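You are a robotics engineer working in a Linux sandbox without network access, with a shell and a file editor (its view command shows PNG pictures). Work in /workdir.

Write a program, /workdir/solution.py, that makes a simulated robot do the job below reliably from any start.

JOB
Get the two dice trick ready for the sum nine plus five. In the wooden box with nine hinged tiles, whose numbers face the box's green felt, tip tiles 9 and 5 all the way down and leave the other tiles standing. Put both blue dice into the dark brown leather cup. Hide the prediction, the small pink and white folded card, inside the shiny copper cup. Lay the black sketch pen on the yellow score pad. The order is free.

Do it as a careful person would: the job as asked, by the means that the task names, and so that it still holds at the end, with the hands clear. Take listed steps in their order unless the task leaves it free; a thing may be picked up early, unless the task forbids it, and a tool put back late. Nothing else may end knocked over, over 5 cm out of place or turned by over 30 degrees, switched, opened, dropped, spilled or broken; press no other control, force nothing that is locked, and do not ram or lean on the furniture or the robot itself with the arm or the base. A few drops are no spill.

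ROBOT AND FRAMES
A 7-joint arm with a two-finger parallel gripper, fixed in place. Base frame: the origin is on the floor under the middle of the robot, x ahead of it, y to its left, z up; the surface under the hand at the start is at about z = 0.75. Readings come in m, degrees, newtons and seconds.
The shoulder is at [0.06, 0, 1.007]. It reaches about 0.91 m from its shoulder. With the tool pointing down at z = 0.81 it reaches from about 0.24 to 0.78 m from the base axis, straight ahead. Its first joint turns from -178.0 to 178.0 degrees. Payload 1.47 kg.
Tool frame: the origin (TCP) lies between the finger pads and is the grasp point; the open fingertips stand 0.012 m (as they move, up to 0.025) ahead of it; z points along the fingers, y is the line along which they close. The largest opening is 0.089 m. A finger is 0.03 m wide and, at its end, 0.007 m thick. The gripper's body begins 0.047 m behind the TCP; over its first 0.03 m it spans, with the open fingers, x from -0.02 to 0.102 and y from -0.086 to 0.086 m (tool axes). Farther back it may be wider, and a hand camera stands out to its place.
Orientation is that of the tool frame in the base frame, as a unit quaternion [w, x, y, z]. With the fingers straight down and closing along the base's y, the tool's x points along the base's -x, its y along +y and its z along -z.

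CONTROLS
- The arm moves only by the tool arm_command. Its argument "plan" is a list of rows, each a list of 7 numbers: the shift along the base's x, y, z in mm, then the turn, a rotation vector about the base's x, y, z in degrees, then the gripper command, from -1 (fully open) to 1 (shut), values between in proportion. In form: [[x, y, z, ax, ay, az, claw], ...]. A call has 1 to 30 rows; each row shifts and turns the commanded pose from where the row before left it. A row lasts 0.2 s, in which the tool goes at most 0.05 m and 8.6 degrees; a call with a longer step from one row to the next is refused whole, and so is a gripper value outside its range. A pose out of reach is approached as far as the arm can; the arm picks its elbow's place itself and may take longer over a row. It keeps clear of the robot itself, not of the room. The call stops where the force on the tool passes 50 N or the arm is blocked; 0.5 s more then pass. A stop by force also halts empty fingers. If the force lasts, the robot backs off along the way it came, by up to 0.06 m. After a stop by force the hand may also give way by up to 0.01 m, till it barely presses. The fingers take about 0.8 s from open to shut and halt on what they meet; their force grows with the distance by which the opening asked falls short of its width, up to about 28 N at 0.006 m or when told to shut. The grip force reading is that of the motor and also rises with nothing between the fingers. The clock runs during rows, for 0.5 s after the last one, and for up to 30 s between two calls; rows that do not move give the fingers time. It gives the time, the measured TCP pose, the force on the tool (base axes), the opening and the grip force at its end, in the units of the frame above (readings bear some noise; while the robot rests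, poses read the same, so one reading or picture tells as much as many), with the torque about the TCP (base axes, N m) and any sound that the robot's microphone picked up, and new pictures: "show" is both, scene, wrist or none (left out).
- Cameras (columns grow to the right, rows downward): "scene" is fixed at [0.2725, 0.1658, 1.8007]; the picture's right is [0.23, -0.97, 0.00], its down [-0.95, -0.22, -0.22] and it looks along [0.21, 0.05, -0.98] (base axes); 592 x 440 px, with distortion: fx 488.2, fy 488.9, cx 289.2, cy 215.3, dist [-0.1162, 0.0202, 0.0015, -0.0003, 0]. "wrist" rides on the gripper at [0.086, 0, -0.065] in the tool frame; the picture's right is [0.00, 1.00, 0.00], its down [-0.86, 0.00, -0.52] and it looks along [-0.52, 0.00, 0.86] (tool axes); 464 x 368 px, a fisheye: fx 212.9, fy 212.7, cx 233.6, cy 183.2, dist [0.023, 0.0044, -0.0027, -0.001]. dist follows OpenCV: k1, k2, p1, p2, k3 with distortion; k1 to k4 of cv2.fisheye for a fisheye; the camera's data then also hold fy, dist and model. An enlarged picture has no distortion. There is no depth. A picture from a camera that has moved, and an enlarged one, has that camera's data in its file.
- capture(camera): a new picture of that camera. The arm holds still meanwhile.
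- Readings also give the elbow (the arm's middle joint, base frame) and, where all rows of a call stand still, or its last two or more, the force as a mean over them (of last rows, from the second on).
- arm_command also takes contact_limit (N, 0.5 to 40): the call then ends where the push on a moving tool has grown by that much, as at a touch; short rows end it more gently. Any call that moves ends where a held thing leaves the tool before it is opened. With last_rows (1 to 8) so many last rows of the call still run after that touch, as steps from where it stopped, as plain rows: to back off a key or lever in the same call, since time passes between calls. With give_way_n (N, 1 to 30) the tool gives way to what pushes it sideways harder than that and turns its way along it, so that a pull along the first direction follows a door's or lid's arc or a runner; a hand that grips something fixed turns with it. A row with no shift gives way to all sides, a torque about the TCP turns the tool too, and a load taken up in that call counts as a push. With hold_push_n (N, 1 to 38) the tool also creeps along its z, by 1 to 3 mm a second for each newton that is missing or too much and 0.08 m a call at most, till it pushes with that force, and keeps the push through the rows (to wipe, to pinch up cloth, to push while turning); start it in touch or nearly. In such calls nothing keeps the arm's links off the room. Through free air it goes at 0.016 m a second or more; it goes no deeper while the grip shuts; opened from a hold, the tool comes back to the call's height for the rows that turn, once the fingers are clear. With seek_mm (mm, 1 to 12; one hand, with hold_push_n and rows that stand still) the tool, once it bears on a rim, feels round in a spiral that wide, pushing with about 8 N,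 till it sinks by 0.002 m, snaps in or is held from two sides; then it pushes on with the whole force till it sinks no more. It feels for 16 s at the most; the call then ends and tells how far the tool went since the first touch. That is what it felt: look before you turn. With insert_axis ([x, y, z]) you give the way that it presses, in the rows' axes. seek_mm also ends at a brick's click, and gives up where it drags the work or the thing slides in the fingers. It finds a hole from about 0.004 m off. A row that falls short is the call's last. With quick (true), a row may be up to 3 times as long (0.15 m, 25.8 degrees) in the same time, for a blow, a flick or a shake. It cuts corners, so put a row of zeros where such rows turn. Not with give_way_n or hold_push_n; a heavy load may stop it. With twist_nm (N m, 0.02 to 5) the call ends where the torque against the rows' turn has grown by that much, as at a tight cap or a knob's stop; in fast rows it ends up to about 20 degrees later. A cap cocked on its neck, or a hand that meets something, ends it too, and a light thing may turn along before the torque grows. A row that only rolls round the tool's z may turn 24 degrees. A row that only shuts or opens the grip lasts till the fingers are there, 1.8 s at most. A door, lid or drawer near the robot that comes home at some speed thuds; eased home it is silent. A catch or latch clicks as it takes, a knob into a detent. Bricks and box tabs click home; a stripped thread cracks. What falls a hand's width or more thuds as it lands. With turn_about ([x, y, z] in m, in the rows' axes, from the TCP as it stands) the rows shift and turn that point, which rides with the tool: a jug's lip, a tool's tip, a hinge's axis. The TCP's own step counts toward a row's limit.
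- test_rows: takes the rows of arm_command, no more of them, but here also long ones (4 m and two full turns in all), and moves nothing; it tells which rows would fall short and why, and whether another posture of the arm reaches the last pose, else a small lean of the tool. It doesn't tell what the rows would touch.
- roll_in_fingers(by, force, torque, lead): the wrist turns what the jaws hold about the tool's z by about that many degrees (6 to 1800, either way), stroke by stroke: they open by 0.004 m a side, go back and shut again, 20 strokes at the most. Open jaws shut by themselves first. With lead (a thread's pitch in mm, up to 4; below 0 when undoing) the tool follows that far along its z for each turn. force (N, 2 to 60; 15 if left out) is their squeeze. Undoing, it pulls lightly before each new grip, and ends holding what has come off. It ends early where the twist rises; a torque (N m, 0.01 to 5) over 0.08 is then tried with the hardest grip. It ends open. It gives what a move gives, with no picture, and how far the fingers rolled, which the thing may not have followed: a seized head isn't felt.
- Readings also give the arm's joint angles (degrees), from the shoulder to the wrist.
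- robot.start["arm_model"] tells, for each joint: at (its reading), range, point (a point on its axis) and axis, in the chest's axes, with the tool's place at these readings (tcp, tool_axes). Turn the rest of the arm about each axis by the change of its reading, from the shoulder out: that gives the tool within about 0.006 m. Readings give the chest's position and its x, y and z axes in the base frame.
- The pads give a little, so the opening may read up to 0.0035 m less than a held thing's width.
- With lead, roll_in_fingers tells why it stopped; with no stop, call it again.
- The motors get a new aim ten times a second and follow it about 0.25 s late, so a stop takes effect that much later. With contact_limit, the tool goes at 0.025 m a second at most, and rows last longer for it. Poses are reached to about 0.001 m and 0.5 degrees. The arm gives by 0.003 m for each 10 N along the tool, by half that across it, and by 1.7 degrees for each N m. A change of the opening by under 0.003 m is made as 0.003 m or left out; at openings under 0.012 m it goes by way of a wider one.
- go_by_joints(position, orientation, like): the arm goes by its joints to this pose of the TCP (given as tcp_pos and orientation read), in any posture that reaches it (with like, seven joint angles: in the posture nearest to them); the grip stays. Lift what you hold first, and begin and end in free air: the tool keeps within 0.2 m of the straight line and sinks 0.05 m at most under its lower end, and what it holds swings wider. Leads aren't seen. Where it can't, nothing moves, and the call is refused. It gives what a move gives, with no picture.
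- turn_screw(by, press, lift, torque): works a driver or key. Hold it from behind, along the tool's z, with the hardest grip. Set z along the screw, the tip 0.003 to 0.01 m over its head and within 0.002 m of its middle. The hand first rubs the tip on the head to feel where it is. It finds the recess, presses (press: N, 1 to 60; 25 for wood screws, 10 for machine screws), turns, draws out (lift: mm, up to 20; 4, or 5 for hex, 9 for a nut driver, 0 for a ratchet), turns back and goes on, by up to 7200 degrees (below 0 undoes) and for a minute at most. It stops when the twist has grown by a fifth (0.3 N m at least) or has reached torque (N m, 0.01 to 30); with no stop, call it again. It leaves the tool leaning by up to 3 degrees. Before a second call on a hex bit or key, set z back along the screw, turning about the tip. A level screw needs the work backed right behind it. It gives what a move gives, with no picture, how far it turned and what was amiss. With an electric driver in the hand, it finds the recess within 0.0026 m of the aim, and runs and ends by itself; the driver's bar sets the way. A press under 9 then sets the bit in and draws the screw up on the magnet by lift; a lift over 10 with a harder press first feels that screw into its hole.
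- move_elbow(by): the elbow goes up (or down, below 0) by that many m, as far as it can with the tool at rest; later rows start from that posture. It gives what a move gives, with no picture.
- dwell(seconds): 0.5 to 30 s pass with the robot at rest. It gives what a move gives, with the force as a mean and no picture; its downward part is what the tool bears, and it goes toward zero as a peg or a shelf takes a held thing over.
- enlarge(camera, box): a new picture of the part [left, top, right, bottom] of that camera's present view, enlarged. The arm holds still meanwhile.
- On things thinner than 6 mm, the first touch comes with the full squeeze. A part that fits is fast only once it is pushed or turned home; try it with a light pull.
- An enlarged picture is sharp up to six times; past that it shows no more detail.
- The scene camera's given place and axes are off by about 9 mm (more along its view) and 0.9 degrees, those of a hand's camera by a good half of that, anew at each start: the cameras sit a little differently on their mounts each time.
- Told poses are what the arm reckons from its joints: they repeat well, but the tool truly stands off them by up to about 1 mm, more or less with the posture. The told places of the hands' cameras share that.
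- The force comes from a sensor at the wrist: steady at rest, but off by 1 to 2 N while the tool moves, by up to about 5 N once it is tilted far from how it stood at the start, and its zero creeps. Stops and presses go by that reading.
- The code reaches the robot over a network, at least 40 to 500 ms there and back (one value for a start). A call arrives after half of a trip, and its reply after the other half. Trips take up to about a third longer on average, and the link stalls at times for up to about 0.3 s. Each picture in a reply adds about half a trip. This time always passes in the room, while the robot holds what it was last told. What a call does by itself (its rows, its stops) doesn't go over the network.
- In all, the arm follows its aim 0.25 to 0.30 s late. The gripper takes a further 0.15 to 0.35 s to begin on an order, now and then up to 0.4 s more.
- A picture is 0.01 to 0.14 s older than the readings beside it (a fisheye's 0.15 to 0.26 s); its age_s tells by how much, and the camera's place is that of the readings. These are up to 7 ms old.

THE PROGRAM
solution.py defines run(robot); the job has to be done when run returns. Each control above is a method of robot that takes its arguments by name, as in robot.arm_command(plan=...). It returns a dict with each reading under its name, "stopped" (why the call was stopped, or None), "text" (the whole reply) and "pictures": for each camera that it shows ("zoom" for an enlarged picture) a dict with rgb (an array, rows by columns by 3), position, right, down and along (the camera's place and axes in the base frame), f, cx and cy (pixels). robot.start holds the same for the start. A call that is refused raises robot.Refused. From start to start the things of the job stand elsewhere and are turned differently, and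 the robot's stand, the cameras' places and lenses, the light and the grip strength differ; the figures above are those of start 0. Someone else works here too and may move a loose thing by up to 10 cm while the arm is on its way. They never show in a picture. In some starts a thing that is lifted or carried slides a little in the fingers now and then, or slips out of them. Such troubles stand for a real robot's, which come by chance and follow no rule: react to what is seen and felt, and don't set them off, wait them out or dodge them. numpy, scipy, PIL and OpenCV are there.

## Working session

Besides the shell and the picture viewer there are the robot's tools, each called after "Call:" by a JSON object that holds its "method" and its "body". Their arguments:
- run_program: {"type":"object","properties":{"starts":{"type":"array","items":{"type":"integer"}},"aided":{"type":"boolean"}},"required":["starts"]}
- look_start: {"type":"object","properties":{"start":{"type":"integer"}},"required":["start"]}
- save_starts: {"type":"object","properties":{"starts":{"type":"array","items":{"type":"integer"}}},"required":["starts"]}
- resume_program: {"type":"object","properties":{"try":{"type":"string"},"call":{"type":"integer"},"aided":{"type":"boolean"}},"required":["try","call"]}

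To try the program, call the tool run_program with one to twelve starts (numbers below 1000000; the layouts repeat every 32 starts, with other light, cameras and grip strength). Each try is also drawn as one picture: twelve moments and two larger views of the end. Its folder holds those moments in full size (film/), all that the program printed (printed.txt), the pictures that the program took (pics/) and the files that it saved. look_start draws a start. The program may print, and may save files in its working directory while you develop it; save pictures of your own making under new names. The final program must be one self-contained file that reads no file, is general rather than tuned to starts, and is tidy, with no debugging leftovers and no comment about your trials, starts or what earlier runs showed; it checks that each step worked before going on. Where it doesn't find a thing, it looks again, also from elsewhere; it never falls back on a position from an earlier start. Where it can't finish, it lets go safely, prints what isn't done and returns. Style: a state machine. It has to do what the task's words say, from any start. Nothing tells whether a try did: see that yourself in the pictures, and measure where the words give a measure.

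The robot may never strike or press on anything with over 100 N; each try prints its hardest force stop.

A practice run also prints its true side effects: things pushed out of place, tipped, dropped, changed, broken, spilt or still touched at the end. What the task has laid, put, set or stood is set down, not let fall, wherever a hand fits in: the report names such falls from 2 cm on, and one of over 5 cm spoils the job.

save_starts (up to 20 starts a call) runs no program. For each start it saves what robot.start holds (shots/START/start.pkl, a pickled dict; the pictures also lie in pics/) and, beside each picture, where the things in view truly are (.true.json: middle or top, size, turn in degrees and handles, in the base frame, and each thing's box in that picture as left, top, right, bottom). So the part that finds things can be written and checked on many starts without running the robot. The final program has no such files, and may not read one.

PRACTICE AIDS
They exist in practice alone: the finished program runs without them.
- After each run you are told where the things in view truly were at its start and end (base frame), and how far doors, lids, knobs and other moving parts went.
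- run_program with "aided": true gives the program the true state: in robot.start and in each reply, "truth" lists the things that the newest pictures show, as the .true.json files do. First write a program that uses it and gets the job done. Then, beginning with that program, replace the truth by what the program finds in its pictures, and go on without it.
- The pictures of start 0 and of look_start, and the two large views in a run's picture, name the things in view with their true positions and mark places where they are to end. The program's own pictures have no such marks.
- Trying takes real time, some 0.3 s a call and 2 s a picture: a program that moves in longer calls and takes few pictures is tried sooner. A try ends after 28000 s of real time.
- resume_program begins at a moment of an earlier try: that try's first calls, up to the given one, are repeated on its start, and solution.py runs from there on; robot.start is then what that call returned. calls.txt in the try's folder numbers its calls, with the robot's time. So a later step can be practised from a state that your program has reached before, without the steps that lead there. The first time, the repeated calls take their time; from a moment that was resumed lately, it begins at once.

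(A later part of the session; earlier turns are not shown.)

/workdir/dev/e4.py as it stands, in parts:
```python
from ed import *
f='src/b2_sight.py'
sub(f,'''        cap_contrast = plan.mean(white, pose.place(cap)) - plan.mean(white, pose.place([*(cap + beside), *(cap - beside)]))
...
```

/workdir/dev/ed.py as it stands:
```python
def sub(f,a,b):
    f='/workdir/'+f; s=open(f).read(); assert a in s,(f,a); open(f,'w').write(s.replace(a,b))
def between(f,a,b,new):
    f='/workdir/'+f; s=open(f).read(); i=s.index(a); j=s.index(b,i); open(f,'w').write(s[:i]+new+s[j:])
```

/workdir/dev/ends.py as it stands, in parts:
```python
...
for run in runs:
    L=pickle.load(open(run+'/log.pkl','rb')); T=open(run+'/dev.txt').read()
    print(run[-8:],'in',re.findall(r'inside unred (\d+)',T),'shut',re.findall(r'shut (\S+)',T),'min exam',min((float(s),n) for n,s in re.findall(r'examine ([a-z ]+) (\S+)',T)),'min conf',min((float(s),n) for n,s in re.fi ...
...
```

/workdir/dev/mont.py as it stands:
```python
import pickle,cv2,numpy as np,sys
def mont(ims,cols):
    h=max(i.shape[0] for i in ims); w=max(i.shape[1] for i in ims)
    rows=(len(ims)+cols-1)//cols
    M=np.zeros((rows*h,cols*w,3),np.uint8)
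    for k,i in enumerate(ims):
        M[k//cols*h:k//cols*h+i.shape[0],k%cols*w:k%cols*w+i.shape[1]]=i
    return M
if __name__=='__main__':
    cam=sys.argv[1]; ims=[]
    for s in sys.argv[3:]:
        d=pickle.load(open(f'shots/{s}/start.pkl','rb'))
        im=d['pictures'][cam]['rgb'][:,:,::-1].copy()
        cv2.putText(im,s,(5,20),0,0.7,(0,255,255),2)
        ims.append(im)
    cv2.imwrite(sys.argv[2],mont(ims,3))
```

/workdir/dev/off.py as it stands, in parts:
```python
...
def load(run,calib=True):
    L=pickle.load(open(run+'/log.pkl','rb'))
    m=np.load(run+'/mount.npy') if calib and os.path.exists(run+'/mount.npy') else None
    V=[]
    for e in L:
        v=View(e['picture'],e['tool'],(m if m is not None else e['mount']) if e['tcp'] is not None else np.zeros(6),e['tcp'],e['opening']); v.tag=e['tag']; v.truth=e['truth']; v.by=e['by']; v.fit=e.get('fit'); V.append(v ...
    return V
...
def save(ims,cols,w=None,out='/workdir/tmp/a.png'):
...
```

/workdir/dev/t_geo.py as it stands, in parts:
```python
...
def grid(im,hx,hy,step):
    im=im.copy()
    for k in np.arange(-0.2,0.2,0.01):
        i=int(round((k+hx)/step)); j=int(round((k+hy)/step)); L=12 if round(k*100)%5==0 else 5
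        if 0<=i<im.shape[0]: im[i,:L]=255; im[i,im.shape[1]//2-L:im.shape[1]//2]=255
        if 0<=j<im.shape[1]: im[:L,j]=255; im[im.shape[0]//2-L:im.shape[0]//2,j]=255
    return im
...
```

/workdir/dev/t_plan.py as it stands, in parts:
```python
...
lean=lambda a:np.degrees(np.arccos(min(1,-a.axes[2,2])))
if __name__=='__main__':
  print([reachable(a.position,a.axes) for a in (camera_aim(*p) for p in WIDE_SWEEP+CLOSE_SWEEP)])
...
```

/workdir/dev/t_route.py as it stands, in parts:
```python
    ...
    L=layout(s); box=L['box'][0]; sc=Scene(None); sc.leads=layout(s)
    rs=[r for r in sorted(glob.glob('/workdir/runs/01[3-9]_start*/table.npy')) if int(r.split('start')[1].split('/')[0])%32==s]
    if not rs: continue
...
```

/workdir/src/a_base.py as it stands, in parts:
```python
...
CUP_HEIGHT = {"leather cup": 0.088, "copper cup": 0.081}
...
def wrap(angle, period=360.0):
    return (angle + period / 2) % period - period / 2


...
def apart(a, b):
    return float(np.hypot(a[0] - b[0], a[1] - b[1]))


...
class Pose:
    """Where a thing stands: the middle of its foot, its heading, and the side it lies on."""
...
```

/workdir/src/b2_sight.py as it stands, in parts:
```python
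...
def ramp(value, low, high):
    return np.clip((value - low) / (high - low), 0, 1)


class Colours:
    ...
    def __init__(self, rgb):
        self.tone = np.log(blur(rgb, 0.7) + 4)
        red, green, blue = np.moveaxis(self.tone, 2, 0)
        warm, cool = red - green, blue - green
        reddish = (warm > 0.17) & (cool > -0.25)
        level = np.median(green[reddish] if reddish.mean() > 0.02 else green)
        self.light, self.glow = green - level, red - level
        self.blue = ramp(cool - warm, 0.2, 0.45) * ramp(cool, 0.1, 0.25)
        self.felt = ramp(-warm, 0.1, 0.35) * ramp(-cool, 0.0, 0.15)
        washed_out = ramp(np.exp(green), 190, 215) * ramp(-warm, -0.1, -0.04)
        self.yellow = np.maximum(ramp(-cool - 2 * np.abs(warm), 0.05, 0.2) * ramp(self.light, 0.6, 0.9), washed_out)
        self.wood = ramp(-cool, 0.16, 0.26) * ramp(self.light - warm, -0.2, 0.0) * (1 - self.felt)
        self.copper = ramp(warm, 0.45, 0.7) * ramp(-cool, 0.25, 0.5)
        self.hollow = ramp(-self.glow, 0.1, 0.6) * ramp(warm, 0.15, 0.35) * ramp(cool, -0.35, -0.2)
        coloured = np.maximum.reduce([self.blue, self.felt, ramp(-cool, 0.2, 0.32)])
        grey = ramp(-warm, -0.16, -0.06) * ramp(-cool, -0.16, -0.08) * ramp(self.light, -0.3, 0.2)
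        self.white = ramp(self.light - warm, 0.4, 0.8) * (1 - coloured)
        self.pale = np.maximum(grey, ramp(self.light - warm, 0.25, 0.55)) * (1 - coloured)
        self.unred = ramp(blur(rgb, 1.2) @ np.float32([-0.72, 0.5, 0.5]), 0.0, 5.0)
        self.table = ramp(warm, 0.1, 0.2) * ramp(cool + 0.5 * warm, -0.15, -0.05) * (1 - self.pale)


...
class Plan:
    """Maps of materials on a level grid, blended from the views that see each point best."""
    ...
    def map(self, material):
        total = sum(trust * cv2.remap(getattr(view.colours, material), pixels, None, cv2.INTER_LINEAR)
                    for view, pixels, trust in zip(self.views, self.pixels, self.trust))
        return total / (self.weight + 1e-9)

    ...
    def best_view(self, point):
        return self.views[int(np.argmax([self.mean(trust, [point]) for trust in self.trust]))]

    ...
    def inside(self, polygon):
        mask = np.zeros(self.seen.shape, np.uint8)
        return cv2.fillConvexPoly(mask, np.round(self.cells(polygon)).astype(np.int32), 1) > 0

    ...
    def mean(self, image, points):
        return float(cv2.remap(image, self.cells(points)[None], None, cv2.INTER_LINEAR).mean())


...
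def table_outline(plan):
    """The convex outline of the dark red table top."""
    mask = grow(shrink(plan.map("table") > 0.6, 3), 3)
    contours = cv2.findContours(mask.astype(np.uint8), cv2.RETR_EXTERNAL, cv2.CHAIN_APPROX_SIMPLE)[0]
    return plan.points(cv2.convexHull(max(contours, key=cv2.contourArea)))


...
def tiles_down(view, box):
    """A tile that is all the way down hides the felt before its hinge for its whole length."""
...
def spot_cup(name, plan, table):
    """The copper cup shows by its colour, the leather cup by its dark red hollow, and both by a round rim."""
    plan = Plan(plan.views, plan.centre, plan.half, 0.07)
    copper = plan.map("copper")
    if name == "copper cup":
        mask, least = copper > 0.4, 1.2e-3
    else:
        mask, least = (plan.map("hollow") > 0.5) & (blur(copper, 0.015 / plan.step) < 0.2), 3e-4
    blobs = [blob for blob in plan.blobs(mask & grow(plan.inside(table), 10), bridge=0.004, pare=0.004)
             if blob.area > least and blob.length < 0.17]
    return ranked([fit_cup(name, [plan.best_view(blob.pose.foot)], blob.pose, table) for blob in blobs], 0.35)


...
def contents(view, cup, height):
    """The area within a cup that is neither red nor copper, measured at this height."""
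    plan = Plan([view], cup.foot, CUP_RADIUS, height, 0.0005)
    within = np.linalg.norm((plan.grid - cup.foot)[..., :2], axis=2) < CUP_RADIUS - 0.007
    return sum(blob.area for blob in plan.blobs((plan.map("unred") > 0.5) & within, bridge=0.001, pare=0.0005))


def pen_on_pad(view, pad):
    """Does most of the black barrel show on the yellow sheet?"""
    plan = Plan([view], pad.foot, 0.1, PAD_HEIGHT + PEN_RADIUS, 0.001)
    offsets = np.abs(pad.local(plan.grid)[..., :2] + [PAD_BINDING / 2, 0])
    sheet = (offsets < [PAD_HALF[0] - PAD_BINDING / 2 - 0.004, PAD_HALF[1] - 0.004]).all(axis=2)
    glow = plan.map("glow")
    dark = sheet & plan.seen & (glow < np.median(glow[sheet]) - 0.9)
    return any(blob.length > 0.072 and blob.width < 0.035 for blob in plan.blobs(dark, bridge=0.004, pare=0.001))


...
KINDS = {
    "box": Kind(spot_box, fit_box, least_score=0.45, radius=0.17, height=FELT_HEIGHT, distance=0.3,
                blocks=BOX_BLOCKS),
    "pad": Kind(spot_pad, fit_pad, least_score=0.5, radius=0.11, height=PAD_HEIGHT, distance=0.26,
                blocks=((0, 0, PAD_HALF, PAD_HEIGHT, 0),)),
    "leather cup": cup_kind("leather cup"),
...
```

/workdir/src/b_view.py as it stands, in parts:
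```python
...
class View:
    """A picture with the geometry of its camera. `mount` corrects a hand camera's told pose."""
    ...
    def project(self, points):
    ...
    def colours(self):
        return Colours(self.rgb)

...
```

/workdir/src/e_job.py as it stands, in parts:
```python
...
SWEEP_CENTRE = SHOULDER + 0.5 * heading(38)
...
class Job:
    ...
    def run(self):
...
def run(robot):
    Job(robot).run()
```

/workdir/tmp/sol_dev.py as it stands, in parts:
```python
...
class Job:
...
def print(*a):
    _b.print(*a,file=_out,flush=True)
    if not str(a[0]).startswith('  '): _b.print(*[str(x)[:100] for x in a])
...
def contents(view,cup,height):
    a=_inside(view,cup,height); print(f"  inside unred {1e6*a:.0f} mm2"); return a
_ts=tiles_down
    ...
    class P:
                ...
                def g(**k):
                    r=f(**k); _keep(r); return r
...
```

View /workdir/tmp/a.png

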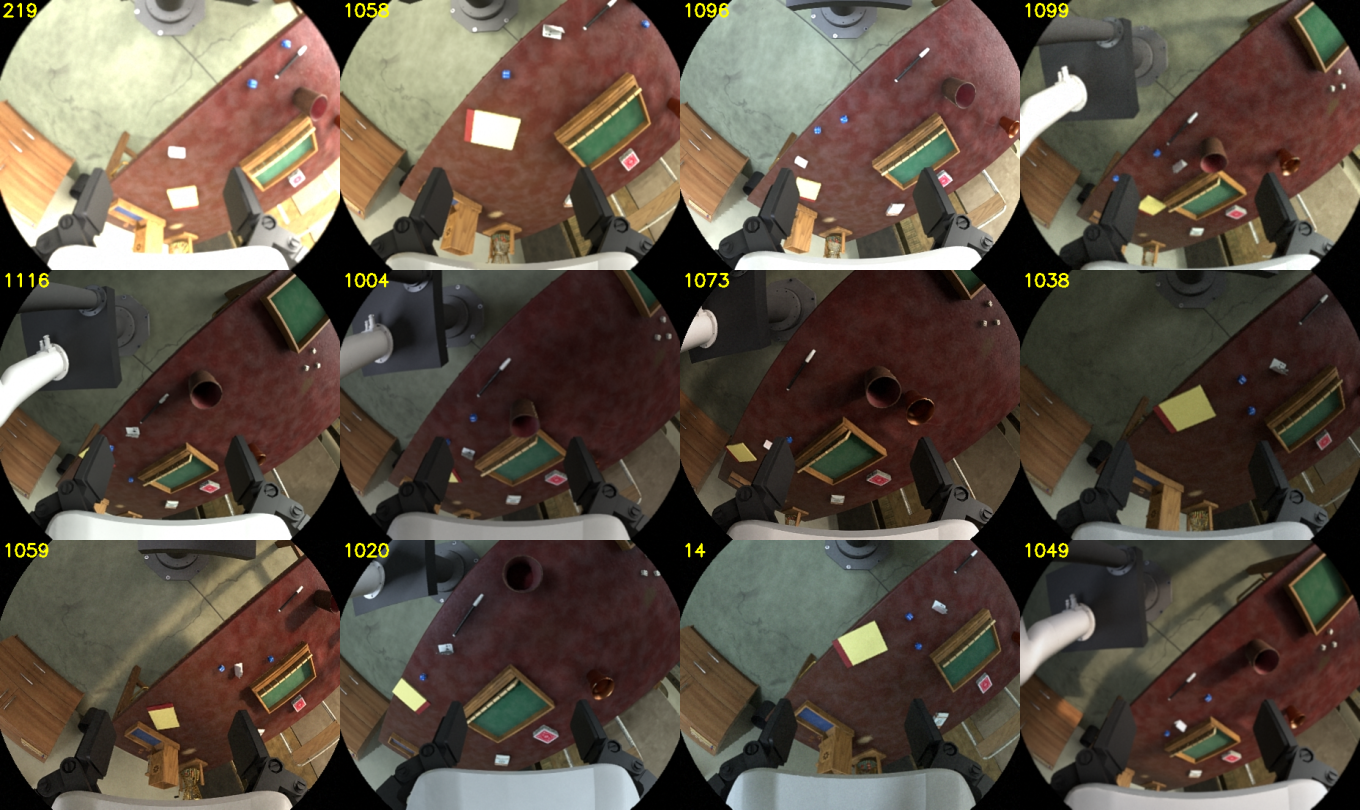

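```bash
cd /workdir/dev; cat > e6.py <<'EOF'
from ed import *
f='src/b2_sight.py'
sub(f,'''        self.blue = ramp(cool - warm, 0.2, 0.45) * ramp(cool, 0.1, 0.25)
''','''        washed_blue = ramp(np.exp(blue), 235, 250) * ramp(cool - warm, 0.08, 0.2)
        self.blue = np.maximum(ramp(cool - warm, 0.2, 0.45) * ramp(cool, 0.1, 0.25), washed_blue)
''')
sub(f,'''    glow = plan.map("glow")
    dark = sheet & plan.seen & (glow < np.median(glow[sheet]) - 0.9)
''','''    streaks = cv2.morphologyEx(plan.map("glow"), cv2.MORPH_BLACKHAT, np.ones((21, 21), np.uint8))
    dark = sheet & plan.seen & (streaks > 0.4)
''')
EOF
python3 e6.py; cat > stress.py <<'EOF'
from off import *
from multiprocessing import Pool
import re
cv2.setNumThreads(1)
def relit(v,gain,cast):
    p=dict(v.picture); x=v.rgb.astype(np.float32)+np.random.RandomState(0).uniform(-.5,.5,v.rgb.shape)
    p['rgb']=np.clip(x*gain*np.array(cast),0,255).round().astype(np.uint8)
    w=View(p,v.tool,np.zeros(6),v.tcp,v.opening); w.axes,w.position=v.axes,v.position; return w
def level(v):
    c=v.colours; m=(c.table>0.8)&v.free; return np.median(v.rgb[...,1][m])
def job(a):
    run,(target,cast)=a; V=load(run); tb=np.load(run+'/table.npy'); out=[]
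    gain=target/level(V[0]) if target else 1
    W={}
    def w(i):
        if i not in W: W[i]=relit(V[i],gain,cast)
        return W[i]
    sv=[w(i) for i in range(7)]
    table=table_outline(Plan(sv,SWEEP_CENTRE,0.7,0.0,0.004)); plan=Plan(sv,SWEEP_CENTRE,0.7,0.008); plan0=Plan(V[:7],SWEEP_CENTRE,0.7,0.008)
    for n,k in KINDS.items():
        ref=k.spot(plan0,tb)[:2 if n=='die' else 1]; got=k.spot(plan,table)
        for r in ref:
            d=[apart(g.foot,r.foot)<0.015 and (n not in('pad','box','pen') or abs(wrap(g.yaw-r.yaw))<15) for g in got]
            if not any(d): out.append(f'spot {n} MISSING')
            elif d.index(True)>=len(ref): out.append(f'spot {n} rank{d.index(True)}')
    T=open(run+'/dev.txt').read().split('\n'); seen=Counter()
    for i,v in enumerate(V):
        if not v.fit: continue
        n,s,foot,yaw,lie,gf,gy,gl,idx=v.fit; k=KINDS[n]; conf=v.tag.startswith('conf'); least=k.least_score*(0.7 if conf else 1)
        if s<least and not (n=='die' and '219' in run): continue
        line=[j for j,l in enumerate(T) if l.startswith(f'  #{i} ')][0]; nxt=T[line+1]
        seen[n,conf]+=1; pose=Pose(foot,yaw,lie)
        if seen[n,conf]<=3:
            s2,p=k.fit([w(j) for j in idx],Pose(gf,gy,gl),table)
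            if s2<least or (s>least and apart(p.foot,foot)>0.003): out.append(f"#{i} {'conf' if conf else 'fit'} {n} {s2:.2f} d{1000*apart(p.foot,foot):.0f}")
        if 'inside unred' in nxt:
            a0=int(nxt.split()[2]); a=1e6*contents(w(i),pose,0.022 if n=='leather cup' else 0.04)
            if (n=='leather cup' and (a<0.4*324)) or (n=='copper cup' and (a>15)!=(a0>15)): out.append(f'#{i} contents {n} {a:.0f}/{a0}')
        elif n in CUP_HEIGHT and not conf and seen[n,conf]==1:
            a=1e6*contents(w(i),pose,0.022 if n=='leather cup' else 0.04)
            if a>15: out.append(f'#{i} empty {n} {a:.0f}')
        if nxt.startswith('  tiles') and tiles_down(w(i),pose)!=eval(nxt[8:]): out.append(f'#{i} tiles')
        if n=='pad' and not conf:
            want=any('confirm pad' in l for l in T[:line])
            if pen_on_pad(w(i),pose)!=want: out.append(f'#{i} pen_on_pad want {want}')
    return run[-3:],target,cast,out
if __name__=='__main__':
    runs=[glob.glob(f'/workdir/runs/02*_start{s}')[0] for s in sys.argv[1].split(',')]
    conds=eval(sys.argv[2])
    with Pool(min(8,os.cpu_count())) as P:
        for r in P.imap(job,[(r,c) for c in conds for r in runs]):
            if r[3]: print(*r)
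EOF
nproc; time python3 stress.py 219,203,204,213,217,221,130,134 "[(0,(1,1,1)),(17,(1,1,1)),(76,(1,1,1))]"
```

```text
2
219 17 (1, 1, 1) ['spot pad MISSING', 'spot die MISSING', '#10 fit die -9.43 d2', '#12 fit die -4.31 d0', '#33 fit die -2.40 d0', '#78 fit pad 0.00 d0', '#83 conf pad 0.13 d2', '#84 conf pad 0.24 d27', '#86 fit pad 0.00 d16', '#115 fit pad 0.00 d3']
203 17 (1, 1, 1) ['spot copper cup MISSING']
221 17 (1, 1, 1) ['#71 fit pad 0.29 d1', '#79 fit pad 0.44 d1', '#101 fit pad 0.45 d1']
130 17 (1, 1, 1) ['#56 fit copper cup 0.00 d0', '#76 fit copper cup 0.00 d0']
204 76 (1, 1, 1) ['#61 conf pen 0.70 d4']
130 76 (1, 1, 1) ['spot card rank1', '#46 fit card 0.89 d4']
134 76 (1, 1, 1) ['spot card rank1']
real	2m18.536s
user	4m18.391s
sys	0m2.666s
```

```bash
cd /workdir/dev; time python3 stress.py 203,204,213,217,221,130,134,143 "[(21,(1,1,1)),(100,(1,1,1)),(0,(1.08,1,0.9)),(0,(0.92,1,1.1))]"
```

```text
221 21 (1, 1, 1) ['#71 fit pad 0.30 d1', '#79 fit pad 0.44 d1', '#101 fit pad 0.45 d1']
203 100 (1, 1, 1) ['spot card rank1', '#52 fit pen 0.24 d1', '#61 fit box 0.77 d4']
204 100 (1, 1, 1) ['spot card rank1', '#38 fit card 0.55 d0', '#40 conf card 0.26 d2', '#52 fit pen 0.13 d1', '#61 conf pen 0.36 d3']
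213 100 (1, 1, 1) ['#38 fit card 0.84 d4']
217 100 (1, 1, 1) ['#38 fit card 0.62 d1', '#44 conf copper cup 0.24 d1', '#52 fit pen 0.00 d1', '#54 conf pen 0.00 d2']
221 100 (1, 1, 1) ['#38 fit card 0.64 d0', '#50 fit card 0.56 d1', '#73 fit pen 0.16 d0', '#75 conf pen 0.13 d1']
130 100 (1, 1, 1) ['spot pad MISSING', '#48 conf card 0.45 d3']
134 100 (1, 1, 1) ['#44 fit card 0.61 d0', '#46 conf card 0.40 d1', '#58 fit pen 0.26 d1', '#60 conf pen 0.13 d0']
143 100 (1, 1, 1) ['#46 fit card 0.57 d1', '#69 fit card 0.48 d4', '#71 conf card 0.26 d15', '#83 fit pen 0.00 d2', '#85 conf pen 0.00 d5']
213 0 (1.08, 1, 0.9) ['#38 fit card 0.38 d0', '#50 fit card 0.65 d0']
217 0 (1.08, 1, 0.9) ['spot pad MISSING']
130 0 (1.08, 1, 0.9) ['#46 fit card 0.89 d3']
143 0 (1.08, 1, 0.9) ['spot pad MISSING']
204 0 (0.92, 1, 1.1) ['#48 fit copper cup 0.00 d0', '#61 conf pen 0.91 d4', '#76 fit copper cup 0.00 d0']
213 0 (0.92, 1, 1.1) ['spot die rank2']
221 0 (0.92, 1, 1.1) ['#101 fit pad 0.25 d1']
130 0 (0.92, 1, 1.1) ['#48 conf card 0.74 d6']
134 0 (0.92, 1, 1.1) ['spot die rank3', '#58 fit pen 0.65 d3']
real	3m9.899s
user	6m2.492s
sys	0m2.805s
```

```bash
cd /workdir/dev; cat > t1.py <<'EOF'
from stress import *
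ims=[]
for s in (217,143):
    run=glob.glob(f'/workdir/runs/02*_start{s}')[0]; V=load(run); tb=np.load(run+'/table.npy')
    W=[relit(v,1,(1.08,1,.9)) for v in V[:7]]; c=[v.fit for v in V if v.fit and v.fit[0]=='pad'][0][2]
    table=table_outline(Plan(W,SWEEP_CENTRE,0.7,0.0,0.004)); plan=Plan(W,c,0.2,0.008); v=plan.best_view(c)
    p=v.project(c+[0,0,.008]).astype(int); print(np.median(v.rgb[p[1]-5:p[1]+5,p[0]-5:p[0]+5].reshape(-1,3),axis=0),v.colours.light[p[1],p[0]])
    ims+=[v.rgb[:,50:418],255*plan.map('yellow')*(0.5+0.5*plan.inside(table))]
run=glob.glob('/workdir/runs/02*_start204')[0]; V=load(run); v=relit(V[48],1,(.92,1,1.1)); ims+=[v.rgb,255*v.colours.copper]
run=glob.glob('/workdir/runs/02*_start213')[0]; V=load(run); 
for i in (36,38):
    v=relit(V[i],1,(1.08,1,.9)); ims+=[v.rgb,255*v.colours.pale]
for s in (204,130,217):
    V=load(glob.glob(f'/workdir/runs/02*_start{s}')[0])
    for v in V:
        if v.fit and v.fit[0] in CUP_HEIGHT and v.tag.startswith('exam'):
            n=v.fit[0]; plan=Plan([v],v.fit[2],0.04,CUP_HEIGHT[n],0.001,slant=70); h=(np.linalg.norm(plan.grid[...,:2]-v.fit[2][:2],axis=2)<0.0345)&plan.seen&(plan.map('unred')<0.5)
            t=cv2.remap(v.colours.tone,plan.pixels[0],None,1)[h]; print(s,n[:3],round(float(plan.map('copper')[h].mean()),2),np.round(np.median([t[:,0]-t[:,1],t[:,2]-t[:,1]],axis=1),2),end=' | ')
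save(ims,5,280)
EOF
python3 t1.py
```

```text
[211.  184.   94.5] 1.3626533
[211. 178.  89.] 1.333256
204 lea 0.0 [ 0.9  -0.07] | 204 lea 0.0 [ 0.8  -0.04] | 204 lea 0.0 [ 0.74 -0.03] | 204 cop 0.86 [ 0.93 -0.8 ] | 204 cop 0.46 [ 0.55 -0.54] | 204 lea 0.0 [ 0.74 -0.03] | 204 cop 0.45 [ 0.55 -0.54] | 130 lea 0.0 [ 0.69 -0.06] | 130 lea 0.0 [ 0.49 -0.04] | 130 lea 0.0 [ 0.52 -0.04] | 130 lea 0.0 [ 0.45 -0.04] | 130 cop 0.68 [ 0.95 -0.63] | 130 cop 0.39 [ 0.52 -0.54] | 130 lea 0.0 [ 0.49 -0.05] | 130 cop 0.4 [ 0.53 -0.55] | 217 lea 0.0 [ 0.82 -0.05] | 217 lea 0.0 [ 0.73 -0.04] | 217 lea 0.0 [ 0.66 -0.04] | 217 cop 0.84 [ 1.04 -0.75] | 217 cop 0.63 [ 0.61 -0.61] | 217 lea 0.0 [ 0.68 -0.05] | 217 cop 0.62 [ 0.61 -0.61] | 
```

View /workdir/tmp/a.png

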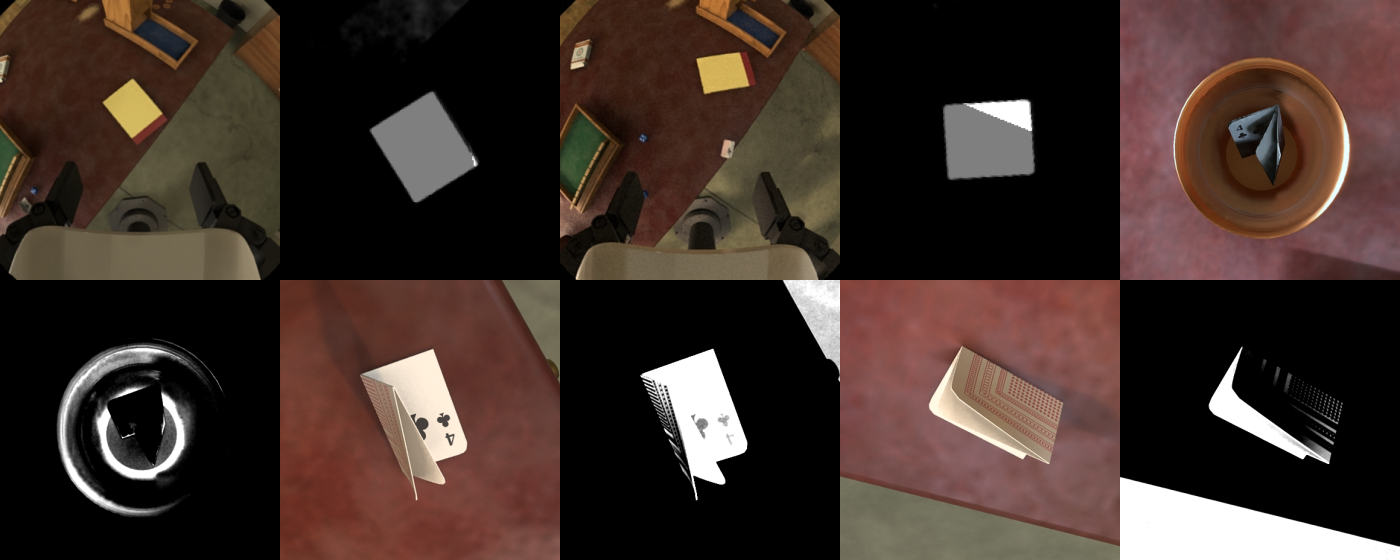

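```bash
cd /workdir; wc -l src/*.py; cat build.sh; cat src/b2_sight.py
```

```text
  166 src/a_base.py
  427 src/b2_sight.py
  161 src/b_view.py
  123 src/c_arm.py
  187 src/d_plan.py
  385 src/e_job.py
 1449 total
#!/bin/bash
cd /workdir
cat src/a_base.py src/b_view.py src/b2_sight.py src/c_arm.py src/d_plan.py src/e_job.py "$@" > solution.py
python3 -c "import ast;ast.parse(open('solution.py').read())" && wc -l solution.py

# ---------------------------------------------------------------- finding things

def ramp(value, low, high):
    return np.clip((value - low) / (high - low), 0, 1)


class Colours:
    """How much each pixel looks like each material, from 0 to 1."""

    def __init__(self, rgb):
        self.tone = np.log(blur(rgb, 0.7) + 4)
        red, green, blue = np.moveaxis(self.tone, 2, 0)
        warm, cool = red - green, blue - green
        reddish = (warm > 0.17) & (cool > -0.25)
        level = np.median(green[reddish] if reddish.mean() > 0.02 else green)
        self.light, self.glow = green - level, red - level
        washed_blue = ramp(np.exp(blue), 235, 250) * ramp(cool - warm, 0.08, 0.2)
        self.blue = np.maximum(ramp(cool - warm, 0.2, 0.45) * ramp(cool, 0.1, 0.25), washed_blue)
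        self.felt = ramp(-warm, 0.1, 0.35) * ramp(-cool, 0.0, 0.15)
        washed_out = ramp(np.exp(green), 190, 215) * ramp(-warm, -0.1, -0.04)
        self.yellow = np.maximum(ramp(-cool - 2 * np.abs(warm), 0.05, 0.2) * ramp(self.light, 0.6, 0.9), washed_out)
        self.wood = ramp(-cool, 0.16, 0.26) * ramp(self.light - warm, -0.2, 0.0) * (1 - self.felt)
        self.copper = ramp(warm, 0.45, 0.7) * ramp(-cool, 0.25, 0.5)
        self.hollow = ramp(-self.glow, 0.1, 0.6) * ramp(warm, 0.15, 0.35) * ramp(cool, -0.35, -0.2)
        coloured = np.maximum.reduce([self.blue, self.felt, ramp(-cool, 0.2, 0.32)])
        grey = ramp(-warm, -0.16, -0.06) * ramp(-cool, -0.16, -0.08) * ramp(self.light, -0.3, 0.2)
        self.white = ramp(self.light - warm, 0.4, 0.8) * (1 - coloured)
        self.pale = np.maximum(grey, ramp(self.light - warm, 0.25, 0.55)) * (1 - coloured)
        self.unred = ramp(blur(rgb, 1.2) @ np.float32([-0.72, 0.5, 0.5]), 0.0, 5.0)
        self.table = ramp(warm, 0.1, 0.2) * ramp(cool + 0.5 * warm, -0.15, -0.05) * (1 - self.pale)


@dataclass
class Blob:
    """A patch of one material, measured by the smallest rectangle round it."""
    pose: Pose
    length: float
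    width: float
    area: float


class Plan:
    """Maps of materials on a level grid, blended from the views that see each point best."""

    def __init__(self, views, centre, half, height, step=0.002, slant=55.0):
        self.views, self.centre, self.half, self.step = views, centre, half, step
        self.grid = level_grid(centre, half, step, TABLE + height)
        self.pixels, self.trust = [], []
        for view in views:
            steep = (view.position[2] - TABLE - height) / np.linalg.norm(self.grid - view.position, axis=2)
            pixels = view.project(self.grid).astype(np.float32)
            free = cv2.remap(view.free.astype(np.float32), pixels, None, cv2.INTER_LINEAR) > 0.99
            self.pixels.append(pixels)
            self.trust.append((free * (steep > np.cos(np.radians(slant))) * steep ** 10).astype(np.float32))
        self.weight = sum(self.trust)
        self.seen = self.weight > 0

    def map(self, material):
        total = sum(trust * cv2.remap(getattr(view.colours, material), pixels, None, cv2.INTER_LINEAR)
                    for view, pixels, trust in zip(self.views, self.pixels, self.trust))
        return total / (self.weight + 1e-9)

    def cells(self, points):
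        """Columns and rows of points."""
        return ((np.asarray(points) - self.grid[0, 0])[..., 1::-1] / self.step).astype(np.float32)

    def covers(self, points):
        return self.mean(self.seen.astype(np.float32), points) > 0.9

    def best_view(self, point):
        return self.views[int(np.argmax([self.mean(trust, [point]) for trust in self.trust]))]

    def points(self, contour):
        contour = contour.reshape(-1, 2)
        return self.grid[contour[:, 1], contour[:, 0]]

    def inside(self, polygon):
        mask = np.zeros(self.seen.shape, np.uint8)
        return cv2.fillConvexPoly(mask, np.round(self.cells(polygon)).astype(np.int32), 1) > 0

    def blobs(self, mask, bridge=0.0, pare=0.0):
        """Patches of a mask, the largest first, after closing gaps and paring off thin parts."""
        bridge, pare = round(bridge / self.step), round(pare / self.step)
        mask = grow(shrink(shrink(grow(mask, bridge), bridge), pare), pare)
        found = []
        for contour in cv2.findContours(mask.astype(np.uint8), cv2.RETR_EXTERNAL, cv2.CHAIN_APPROX_SIMPLE)[0]:
            (x, y), (a, b), yaw = cv2.minAreaRect(self.points(contour)[:, :2].astype(np.float32))
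            found.append(Blob(Pose(np.array([x, y, TABLE]), yaw if a > b else yaw + 90),
                              max(a, b) + self.step, min(a, b) + self.step, cv2.contourArea(contour) * self.step ** 2))
        return sorted(found, key=lambda blob: -blob.area)

    def mean(self, image, points):
        return float(cv2.remap(image, self.cells(points)[None], None, cv2.INTER_LINEAR).mean())


def patch(xs, ys, z=0.0, step=0.002):
    """Points that fill a level rectangle."""
    return corners(*(np.linspace(a, b, int(np.ceil((b - a) / step)) + 1) for a, b in (xs, ys)), [z])


def climb(score, pose, shift, swing, rounds=4):
    """Improve a pose by ever smaller steps; gives the score and the pose."""
    best = score(pose)
    for _ in range(rounds):
        steps = [sign * step for step in np.diag([shift, shift, swing]) for sign in (1, -1)]
        for _ in range(12):
            value, trial = max(((score(p), p) for p in map(pose.nudged, steps)), key=lambda pair: pair[0])
            if value <= best:
                break
            best, pose = value, trial
        shift, swing = shift / 2, swing / 2
    return best, pose


def table_outline(plan):
    """The convex outline of the dark red table top."""
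    mask = grow(shrink(plan.map("table") > 0.6, 3), 3)
    contours = cv2.findContours(mask.astype(np.uint8), cv2.RETR_EXTERNAL, cv2.CHAIN_APPROX_SIMPLE)[0]
    return plan.points(cv2.convexHull(max(contours, key=cv2.contourArea)))


def silhouette_score(evidence, bodies):
    """Rates a pose by the share of its outline that the pictures bear out, less what is left over."""
    totals = [float(np.maximum(image, 0).sum()) for _, image in evidence]

    def score(pose):
        shapes = [pose.place(body) for body in bodies[pose.lie]]
        value = 0.0
        for (view, image), total in zip(evidence, totals):
            value += cv2.sumElems(cv2.multiply(image, view.outline(shapes), dtype=cv2.CV_32F))[0] / max(total, 1.0)
        return value / len(evidence)
    return score


def ball(view, point, radius):
    """The pixels that a ball round a point would cover."""
    rows, columns = np.indices(view.rgb.shape[:2])
    middle, depth = view.project(point), (point - view.position) @ view.axes[:, 2]
    return np.hypot(columns - middle[0], rows - middle[1]) < view.focal[0] * radius / depth


def best_fit(fits):
    return max(fits, key=lambda fit: fit[0])


def ranked(fits, least):
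    return [pose for value, pose in sorted(fits, key=lambda fit: -fit[0]) if value > least]


def distinct(poses):
    kept = []
    for pose in poses:
        if all(apart(pose.foot, other.foot) > 0.015 for other in kept):
            kept.append(pose)
    return kept


# Each kind of thing has a `spot` function, which lists likely places on a plan, and a
# `fit` function, which measures it in close views and gives a score with the pose.

def spot_dice(plan, table):
    return [blob.pose for blob in plan.blobs((plan.map("blue") > 0.4) & grow(plan.inside(table), 5), bridge=0.003)
            if blob.width > 0.011 and blob.length < 0.05 and blob.area > 1.2e-4]


def die_body():
    half, worn = DIE_EDGE / 2, DIE_EDGE / 2 - 0.0015
    signs = corners((-1, 1), (-1, 1), (-1, 1))
    return np.vstack([signs * np.roll([half, worn, worn], k) for k in range(3)]) + half * UP


def fit_die(views, guess, table):
    evidence = []
    for view in views:
        blue = (view.colours.blue > 0.5).astype(np.uint8)
        cv2.drawContours(blue, cv2.findContours(blue, cv2.RETR_EXTERNAL, cv2.CHAIN_APPROX_SIMPLE)[0], -1, 1, cv2.FILLED)
        blue = blue * ball(view, guess.foot + DIE_EDGE / 2 * UP, 0.021)
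        evidence.append((view, (2.0 * blue - 1).astype(np.float32) * view.free))
    score = silhouette_score(evidence, [[die_body()]])
    return best_fit(climb(score, guess.nudged([0, 0, swing]), 0.002, 8.0) for swing in (0, 30, -30))


def pen_score(plan):
    """Rates a pen's pose by its white cap and its black barrel against what lies beside them."""
    white, glow = plan.map("white"), plan.map("glow")
    cap = patch((PEN_HALF - PEN_CAP + 0.002, PEN_HALF - 0.002), (-0.003, 0.003))
    barrel = patch((0.007 - PEN_HALF, PEN_HALF - PEN_CAP - 0.003), (-0.002, 0.002))
    beside = np.array([0.0, 0.011, 0.0])
    round_cap = np.vstack([cap + beside, cap - beside])

    def score(pose):
        cap_contrast = plan.mean(white, pose.place(cap)) - plan.mean(white, pose.place(round_cap))
        flanks = min(plan.mean(glow, pose.place(barrel + side * beside)) for side in (1, -1))
        barrel_contrast = flanks - plan.mean(glow, pose.place(barrel))
        return float(np.sqrt(max(cap_contrast, 0.0) * max(barrel_contrast, 0.0)))
    return score


def spot_pen(plan, table):
    score, fits = pen_score(plan), []
    for blob in plan.blobs((plan.map("white") > 0.4) & grow(plan.inside(table), 5), pare=0.002):
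        if 0.018 < blob.length < 0.065 and blob.width < 0.024:
            guesses = [Pose(blob.pose.foot - (PEN_HALF - PEN_CAP / 2) * heading(yaw), yaw) for yaw in range(0, 360, 4)]
            fits.append(climb(score, max(guesses, key=score), 0.002, 2.0))
    return ranked(fits, 0.25)


def fit_pen(views, guess, table):
    plan = Plan(views, guess.foot, 0.1, guess.foot[2] - TABLE + PEN_RADIUS, 0.0005, slant=70)
    return climb(pen_score(plan), guess, 0.002, 2.0)


def spot_card(plan, table):
    mask = (plan.map("pale") > 0.5) & shrink(plan.inside(table), 2)
    white, middle = plan.map("white"), patch((-0.01, 0.01), (-0.006, 0.006))
    return ranked([(plan.mean(white, blob.pose.place(middle)) - abs(np.log(blob.area / 1.4e-3)), blob.pose)
                   for blob in plan.blobs(mask, bridge=0.002, pare=0.002)
                   if 0.028 < blob.length < 0.075 and 0.017 < blob.width < 0.058], -1.2)


@cache
def card_bodies():
    """For each side that the card can rest on, its flat half and its doubled half, hinge first."""
    half, width = CARD_HALF[0], 2 * CARD_HALF[1]
    hinge = np.array([[-half, 0, 0], [half, 0, 0]])
    flat = np.vstack([hinge, hinge + [0, width, 0]])
    doubled = np.vstack([hinge, [[x, width * np.cos(np.radians(fold)), width * np.sin(np.radians(fold))]
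                                 for x, fold in zip((-half, half, half), CARD_FOLDS)]])
    middle = (flat.mean(axis=0) + doubled.mean(axis=0)) / 2
    sides = [-UP]
    for normal in ConvexHull(np.vstack([flat, doubled])).equations[:, :3]:
        if all(normal @ side < 0.9 for side in sides):
            sides.append(normal)
    lies = []
    for side in sides:
        tumble = Rotation.align_vectors([-UP], [side])[0]
        halves = [tumble.apply(part - middle) for part in (flat, doubled)]
        lies.append([part - UP * np.vstack(halves)[:, 2].min() for part in halves])
    return lies


def fit_card(views, guess, table):
    """With views from two sides, every lie and heading is tried."""
    evidence = []
    for view in views:
        rows, columns = np.indices(view.rgb.shape[:2])
        colours = view.colours
        pale = cv2.morphologyEx(colours.pale, cv2.MORPH_CLOSE, np.ones((5, 5), np.uint8))
        plan = Plan([view], guess.foot, 0.1, 0.0)
        cells = plan.cells(view.on_plane(np.dstack([columns, rows]), TABLE))
        over_table = cv2.remap(shrink(plan.inside(table), 3).astype(np.uint8), cells, None, cv2.INTER_NEAREST)
        backdrop = np.maximum.reduce([colours.table, colours.yellow, colours.felt]) * (1 - pale)
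        near = ball(view, guess.foot + 0.01 * UP, 0.042)
        evidence.append((view, (pale * over_table * near - backdrop).astype(np.float32) * view.free))
    score = silhouette_score(evidence, card_bodies())
    guesses = [guess]
    if len(views) > 1:
        guesses = ranked([climb(score, Pose(guess.foot, yaw, lie), 0.004, 12.0, rounds=1)
                          for lie in range(len(card_bodies())) for yaw in range(0, 360, 45)], -np.inf)[:5]
    return best_fit(climb(score, pose, 0.002, 6.0, rounds=3) for pose in guesses)


def spot_pad(plan, table):
    """The pad's x points to its red binding. Sunlit floor beside the table can look yellow too, but is darker."""
    yellow, light, top = plan.map("yellow") > 0.5, plan.map("light"), plan.inside(table)
    redness = plan.map("glow") - 0.5 * light
    sheet = PAD_HALF[0] - PAD_BINDING / 2
    binding = patch((sheet + 0.006, sheet + PAD_BINDING - 0.006), (-0.04, 0.04))
    found = []
    for mask in (yellow & top, yellow & grow(top, 10) & (light > 1.15), yellow & grow(top, 10)):
        for blob in plan.blobs(mask, bridge=0.008, pare=0.008):
            if 0.11 < blob.length < 0.145 and 0.09 < blob.width < 0.122:
                ends = [blob.pose.nudged([0, 0, flip]) for flip in (0, 180)]
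                pose = max(ends, key=lambda end: plan.mean(redness, end.place(binding)))
                found.append(pose.nudged([PAD_BINDING / 2, 0, 0]))
    return distinct(found)


def fit_rectangle(view, guess, material, height, xs, side):
    """Fit a level rectangle of one material by the contrast across its edges."""
    plan = Plan([view], guess.foot, side + 0.09, height, 0.001, slant=70)
    image = ((plan.map(material) - 0.5) * plan.seen).astype(np.float32)

    def edges(near, far):
        across, flank = (0.01 - side, side - 0.01), patch((xs[0] + 0.01, xs[1] - 0.01), (side + near, side + far))
        return np.vstack([patch((xs[0] - far, xs[0] - near), across), patch((xs[1] + near, xs[1] + far), across),
                          flank, flank * [1, -1, 1]])

    def contrast(width):
        within, without = edges(-width, 0.0), edges(0.0, width)
        return lambda pose: plan.mean(image, pose.place(within)) - plan.mean(image, pose.place(without))

    value, pose = climb(contrast(0.016), guess, 0.004, 1.0)
    in_view = plan.mean(plan.seen.astype(np.float32), pose.place(edges(-0.016, 0.016)))
    return value / max(in_view, 0.4), climb(contrast(0.005), pose, 0.001, 1.0)[1]


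def fit_pad(views, guess, table):
    return fit_rectangle(views[-1], guess, "yellow", PAD_HEIGHT, (-PAD_HALF[0], PAD_HALF[0] - PAD_BINDING), PAD_HALF[1])


def spot_box(plan, table):
    """The box is the long felt tray; the tiles stand on the side with the broad band of wood."""
    fits, wood = [], plan.map("wood")
    band = patch((-BOX_HALF[0] + 0.01, FELT_X[0] - 0.01), (-0.12, 0.12), step=0.005)
    for blob in plan.blobs((plan.map("felt") > 0.5) & plan.inside(table), bridge=0.02, pare=0.008):
        if 0.24 < blob.length < 0.3 and 0.105 < blob.width < 0.18:
            sides = [blob.pose.nudged([0, 0, side]).nudged([-np.mean(FELT_X), 0, 0]) for side in (90, -90)]
            fits.append(best_fit((plan.mean(wood, pose.place(band)), pose) for pose in sides))
    return ranked(fits, 0.4)


def tile_point(number, angle, out):
    """A point of a tile's middle line in the box's frame; from the felt, the numbers rise to the right."""
    return TILE_HINGE + [out * np.sin(np.radians(angle)), (number - 5) * TILE_PITCH, out * np.cos(np.radians(angle))]


def fit_box(views, guess, table):
    """The felt gives the box's pose, and the dark gaps between the tiles its exact place along their row."""
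    view = views[-1]
    value, box = fit_rectangle(view, guess, "felt", FELT_HEIGHT, FELT_X, FELT_SIDE)
    gaps = np.array([[tile_point(number + 0.5, TILE_UP, out) for out in (0.012, 0.02, 0.028, 0.036)]
                     for number in range(1, 9)])
    shifted = [box.nudged([0, shift, 0]) for shift in np.arange(-0.008, 0.0081, 0.0005)]
    return value, min(shifted, key=lambda pose: view.sample(view.colours.light, pose.place(gaps)).max(axis=1).mean())


def tiles_down(view, box):
    """A tile that is all the way down hides the felt before its hinge for its whole length."""
    def felt_at_end(number):
        end = tile_point(number, TILE_DOWN, TILE_LENGTH) + patch((-0.01, -0.005), (-0.005, 0.005), 0.003)
        return view.sample(view.colours.felt, box.place(end)[None]).mean()

    return {number for number in range(1, 10) if felt_at_end(number) < 0.5}


def spot_cup(name, plan, table):
    """The copper cup shows by its colour, the leather cup by its dark red hollow, and both by a round rim."""
    plan = Plan(plan.views, plan.centre, plan.half, 0.07)
    copper = plan.map("copper")
    if name == "copper cup":
        mask, least = copper > 0.4, 1.2e-3
    else:
        mask, least = (plan.map("hollow") > 0.5) & (blur(copper, 0.015 / plan.step) < 0.2), 3e-4
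    blobs = [blob for blob in plan.blobs(mask & grow(plan.inside(table), 10), bridge=0.004, pare=0.004)
             if blob.area > least and blob.length < 0.17]
    return ranked([fit_cup(name, [plan.best_view(blob.pose.foot)], blob.pose, table) for blob in blobs], 0.35)


def fit_cup(name, views, guess, table):
    """The rim is the circle along which the edges run round; the hollow tells which cup it is."""
    view, step = views[-1], 0.0005
    plan = Plan([view], guess.foot, CUP_RADIUS + 0.045, CUP_HEIGHT[name], step, slant=70)
    tone = cv2.remap(view.colours.tone, plan.pixels[0], None, cv2.INTER_LINEAR)
    dx, dy = (cv2.Sobel(blur(tone, 1.0), cv2.CV_32F, *order) / 8 for order in ((0, 1), (1, 0)))
    share = shrink(plan.seen, 3) / ((dx * dx + dy * dy).sum(axis=2) + 0.03 ** 2)
    fields = (dx * dx - dy * dy).sum(axis=2) * share, (2 * dx * dy).sum(axis=2) * share
    x, y, _ = np.moveaxis(level_grid([0, 0], CUP_RADIUS + 0.002, step, 0), 2, 0)
    ring = np.clip(1 - np.abs(np.hypot(x, y) - CUP_RADIUS + 0.0012) / 0.0025, 0, 1)
    twice = 2 * np.arctan2(y, x)
    score = sum(cv2.filter2D(field, -1, (ring * wave / ring.sum()).astype(np.float32), borderType=cv2.BORDER_CONSTANT)
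                for field, wave in zip(fields, (np.cos(twice), np.sin(twice))))
    best = np.unravel_index(score.argmax(), score.shape)
    hollow = np.linalg.norm(plan.grid - plan.grid[best], axis=2) < CUP_RADIUS - 0.004
    hollow &= plan.seen & (plan.map("unred") < 0.5)
    coppery = (plan.map("copper") * hollow).sum() > 0.25 * hollow.sum()
    return float(score[best]) * (coppery == (name == "copper cup")), Pose(at_height(plan.grid[best], TABLE))


def contents(view, cup, height):
    """The area within a cup that is neither red nor copper, measured at this height."""
    plan = Plan([view], cup.foot, CUP_RADIUS, height, 0.0005)
    within = np.linalg.norm((plan.grid - cup.foot)[..., :2], axis=2) < CUP_RADIUS - 0.007
    return sum(blob.area for blob in plan.blobs((plan.map("unred") > 0.5) & within, bridge=0.001, pare=0.0005))


def pen_on_pad(view, pad):
    """Does most of the black barrel show on the yellow sheet?"""
    plan = Plan([view], pad.foot, 0.1, PAD_HEIGHT + PEN_RADIUS, 0.001)
    offsets = np.abs(pad.local(plan.grid)[..., :2] + [PAD_BINDING / 2, 0])
    sheet = (offsets < [PAD_HALF[0] - PAD_BINDING / 2 - 0.004, PAD_HALF[1] - 0.004]).all(axis=2)
    streaks = cv2.morphologyEx(plan.map("glow"), cv2.MORPH_BLACKHAT, np.ones((21, 21), np.uint8))
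    dark = sheet & plan.seen & (streaks > 0.4)
    return any(blob.length > 0.072 and blob.width < 0.035 for blob in plan.blobs(dark, bridge=0.004, pare=0.001))


@dataclass(frozen=True)
class Kind:
    """How to find and measure a kind of thing, and the room that it takes up."""
    spot: Callable
    fit: Callable
    least_score: float          # a fit under this is not the thing
    radius: float               # of the ball that a close view has to show
    height: float               # of that ball's middle
    distance: float             # of the camera for a close view
    blocks: tuple               # each (x, y, half sides, height, corner radius)
    sides: tuple = (0.0,)       # from which close views are taken
    slant: float = 0.0          # of those views
    tolerance: float = 0.007    # a shift beyond this means that the thing has been moved

    def solids(self, pose):
        return [Solid(pose.nudged([x, y, 0]), half, height, radius) for x, y, half, height, radius in self.blocks]


def cup_kind(name):
    return Kind(partial(spot_cup, name), partial(fit_cup, name), least_score=0.38, radius=0.055,
                height=CUP_HEIGHT[name], distance=0.17, blocks=((0, 0, (0, 0), CUP_HEIGHT[name], CUP_RADIUS),))


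BOX_BLOCKS = ((-0.08, 0, (0.025, BOX_HALF[1]), BOX_HEIGHT, 0), (-0.07, 0, (0.012, FELT_SIDE), 0.066, 0),
              (0.101, 0, (0.004, BOX_HALF[1]), BOX_HEIGHT, 0),
              *((0, y, (BOX_HALF[0], 0.004), BOX_HEIGHT, 0) for y in (-0.141, 0.141)))
KINDS = {
    "box": Kind(spot_box, fit_box, least_score=0.45, radius=0.17, height=FELT_HEIGHT, distance=0.3,
                blocks=BOX_BLOCKS),
    "pad": Kind(spot_pad, fit_pad, least_score=0.5, radius=0.11, height=PAD_HEIGHT, distance=0.26,
                blocks=((0, 0, PAD_HALF, PAD_HEIGHT, 0),)),
    "leather cup": cup_kind("leather cup"),
    "copper cup": cup_kind("copper cup"),
    "die": Kind(spot_dice, fit_die, least_score=0.55, radius=0.035, height=DIE_EDGE / 2, distance=0.2,
                blocks=((0, 0, (0.009, 0.009), DIE_EDGE, 0.002),), slant=10.0),
    "card": Kind(spot_card, fit_card, least_score=0.66, radius=0.05, height=0.01, distance=0.2,
                 blocks=((0, 0, (0.02, 0.015), 0.027, 0.003),), sides=(-70.0, 70.0), slant=25.0),
    "pen": Kind(spot_pen, fit_pen, least_score=0.3, radius=0.09, height=PEN_RADIUS, distance=0.22,
                blocks=((0, 0, (PEN_HALF, 0), 0.01, 0.005),), slant=10.0, tolerance=0.011),
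}
```

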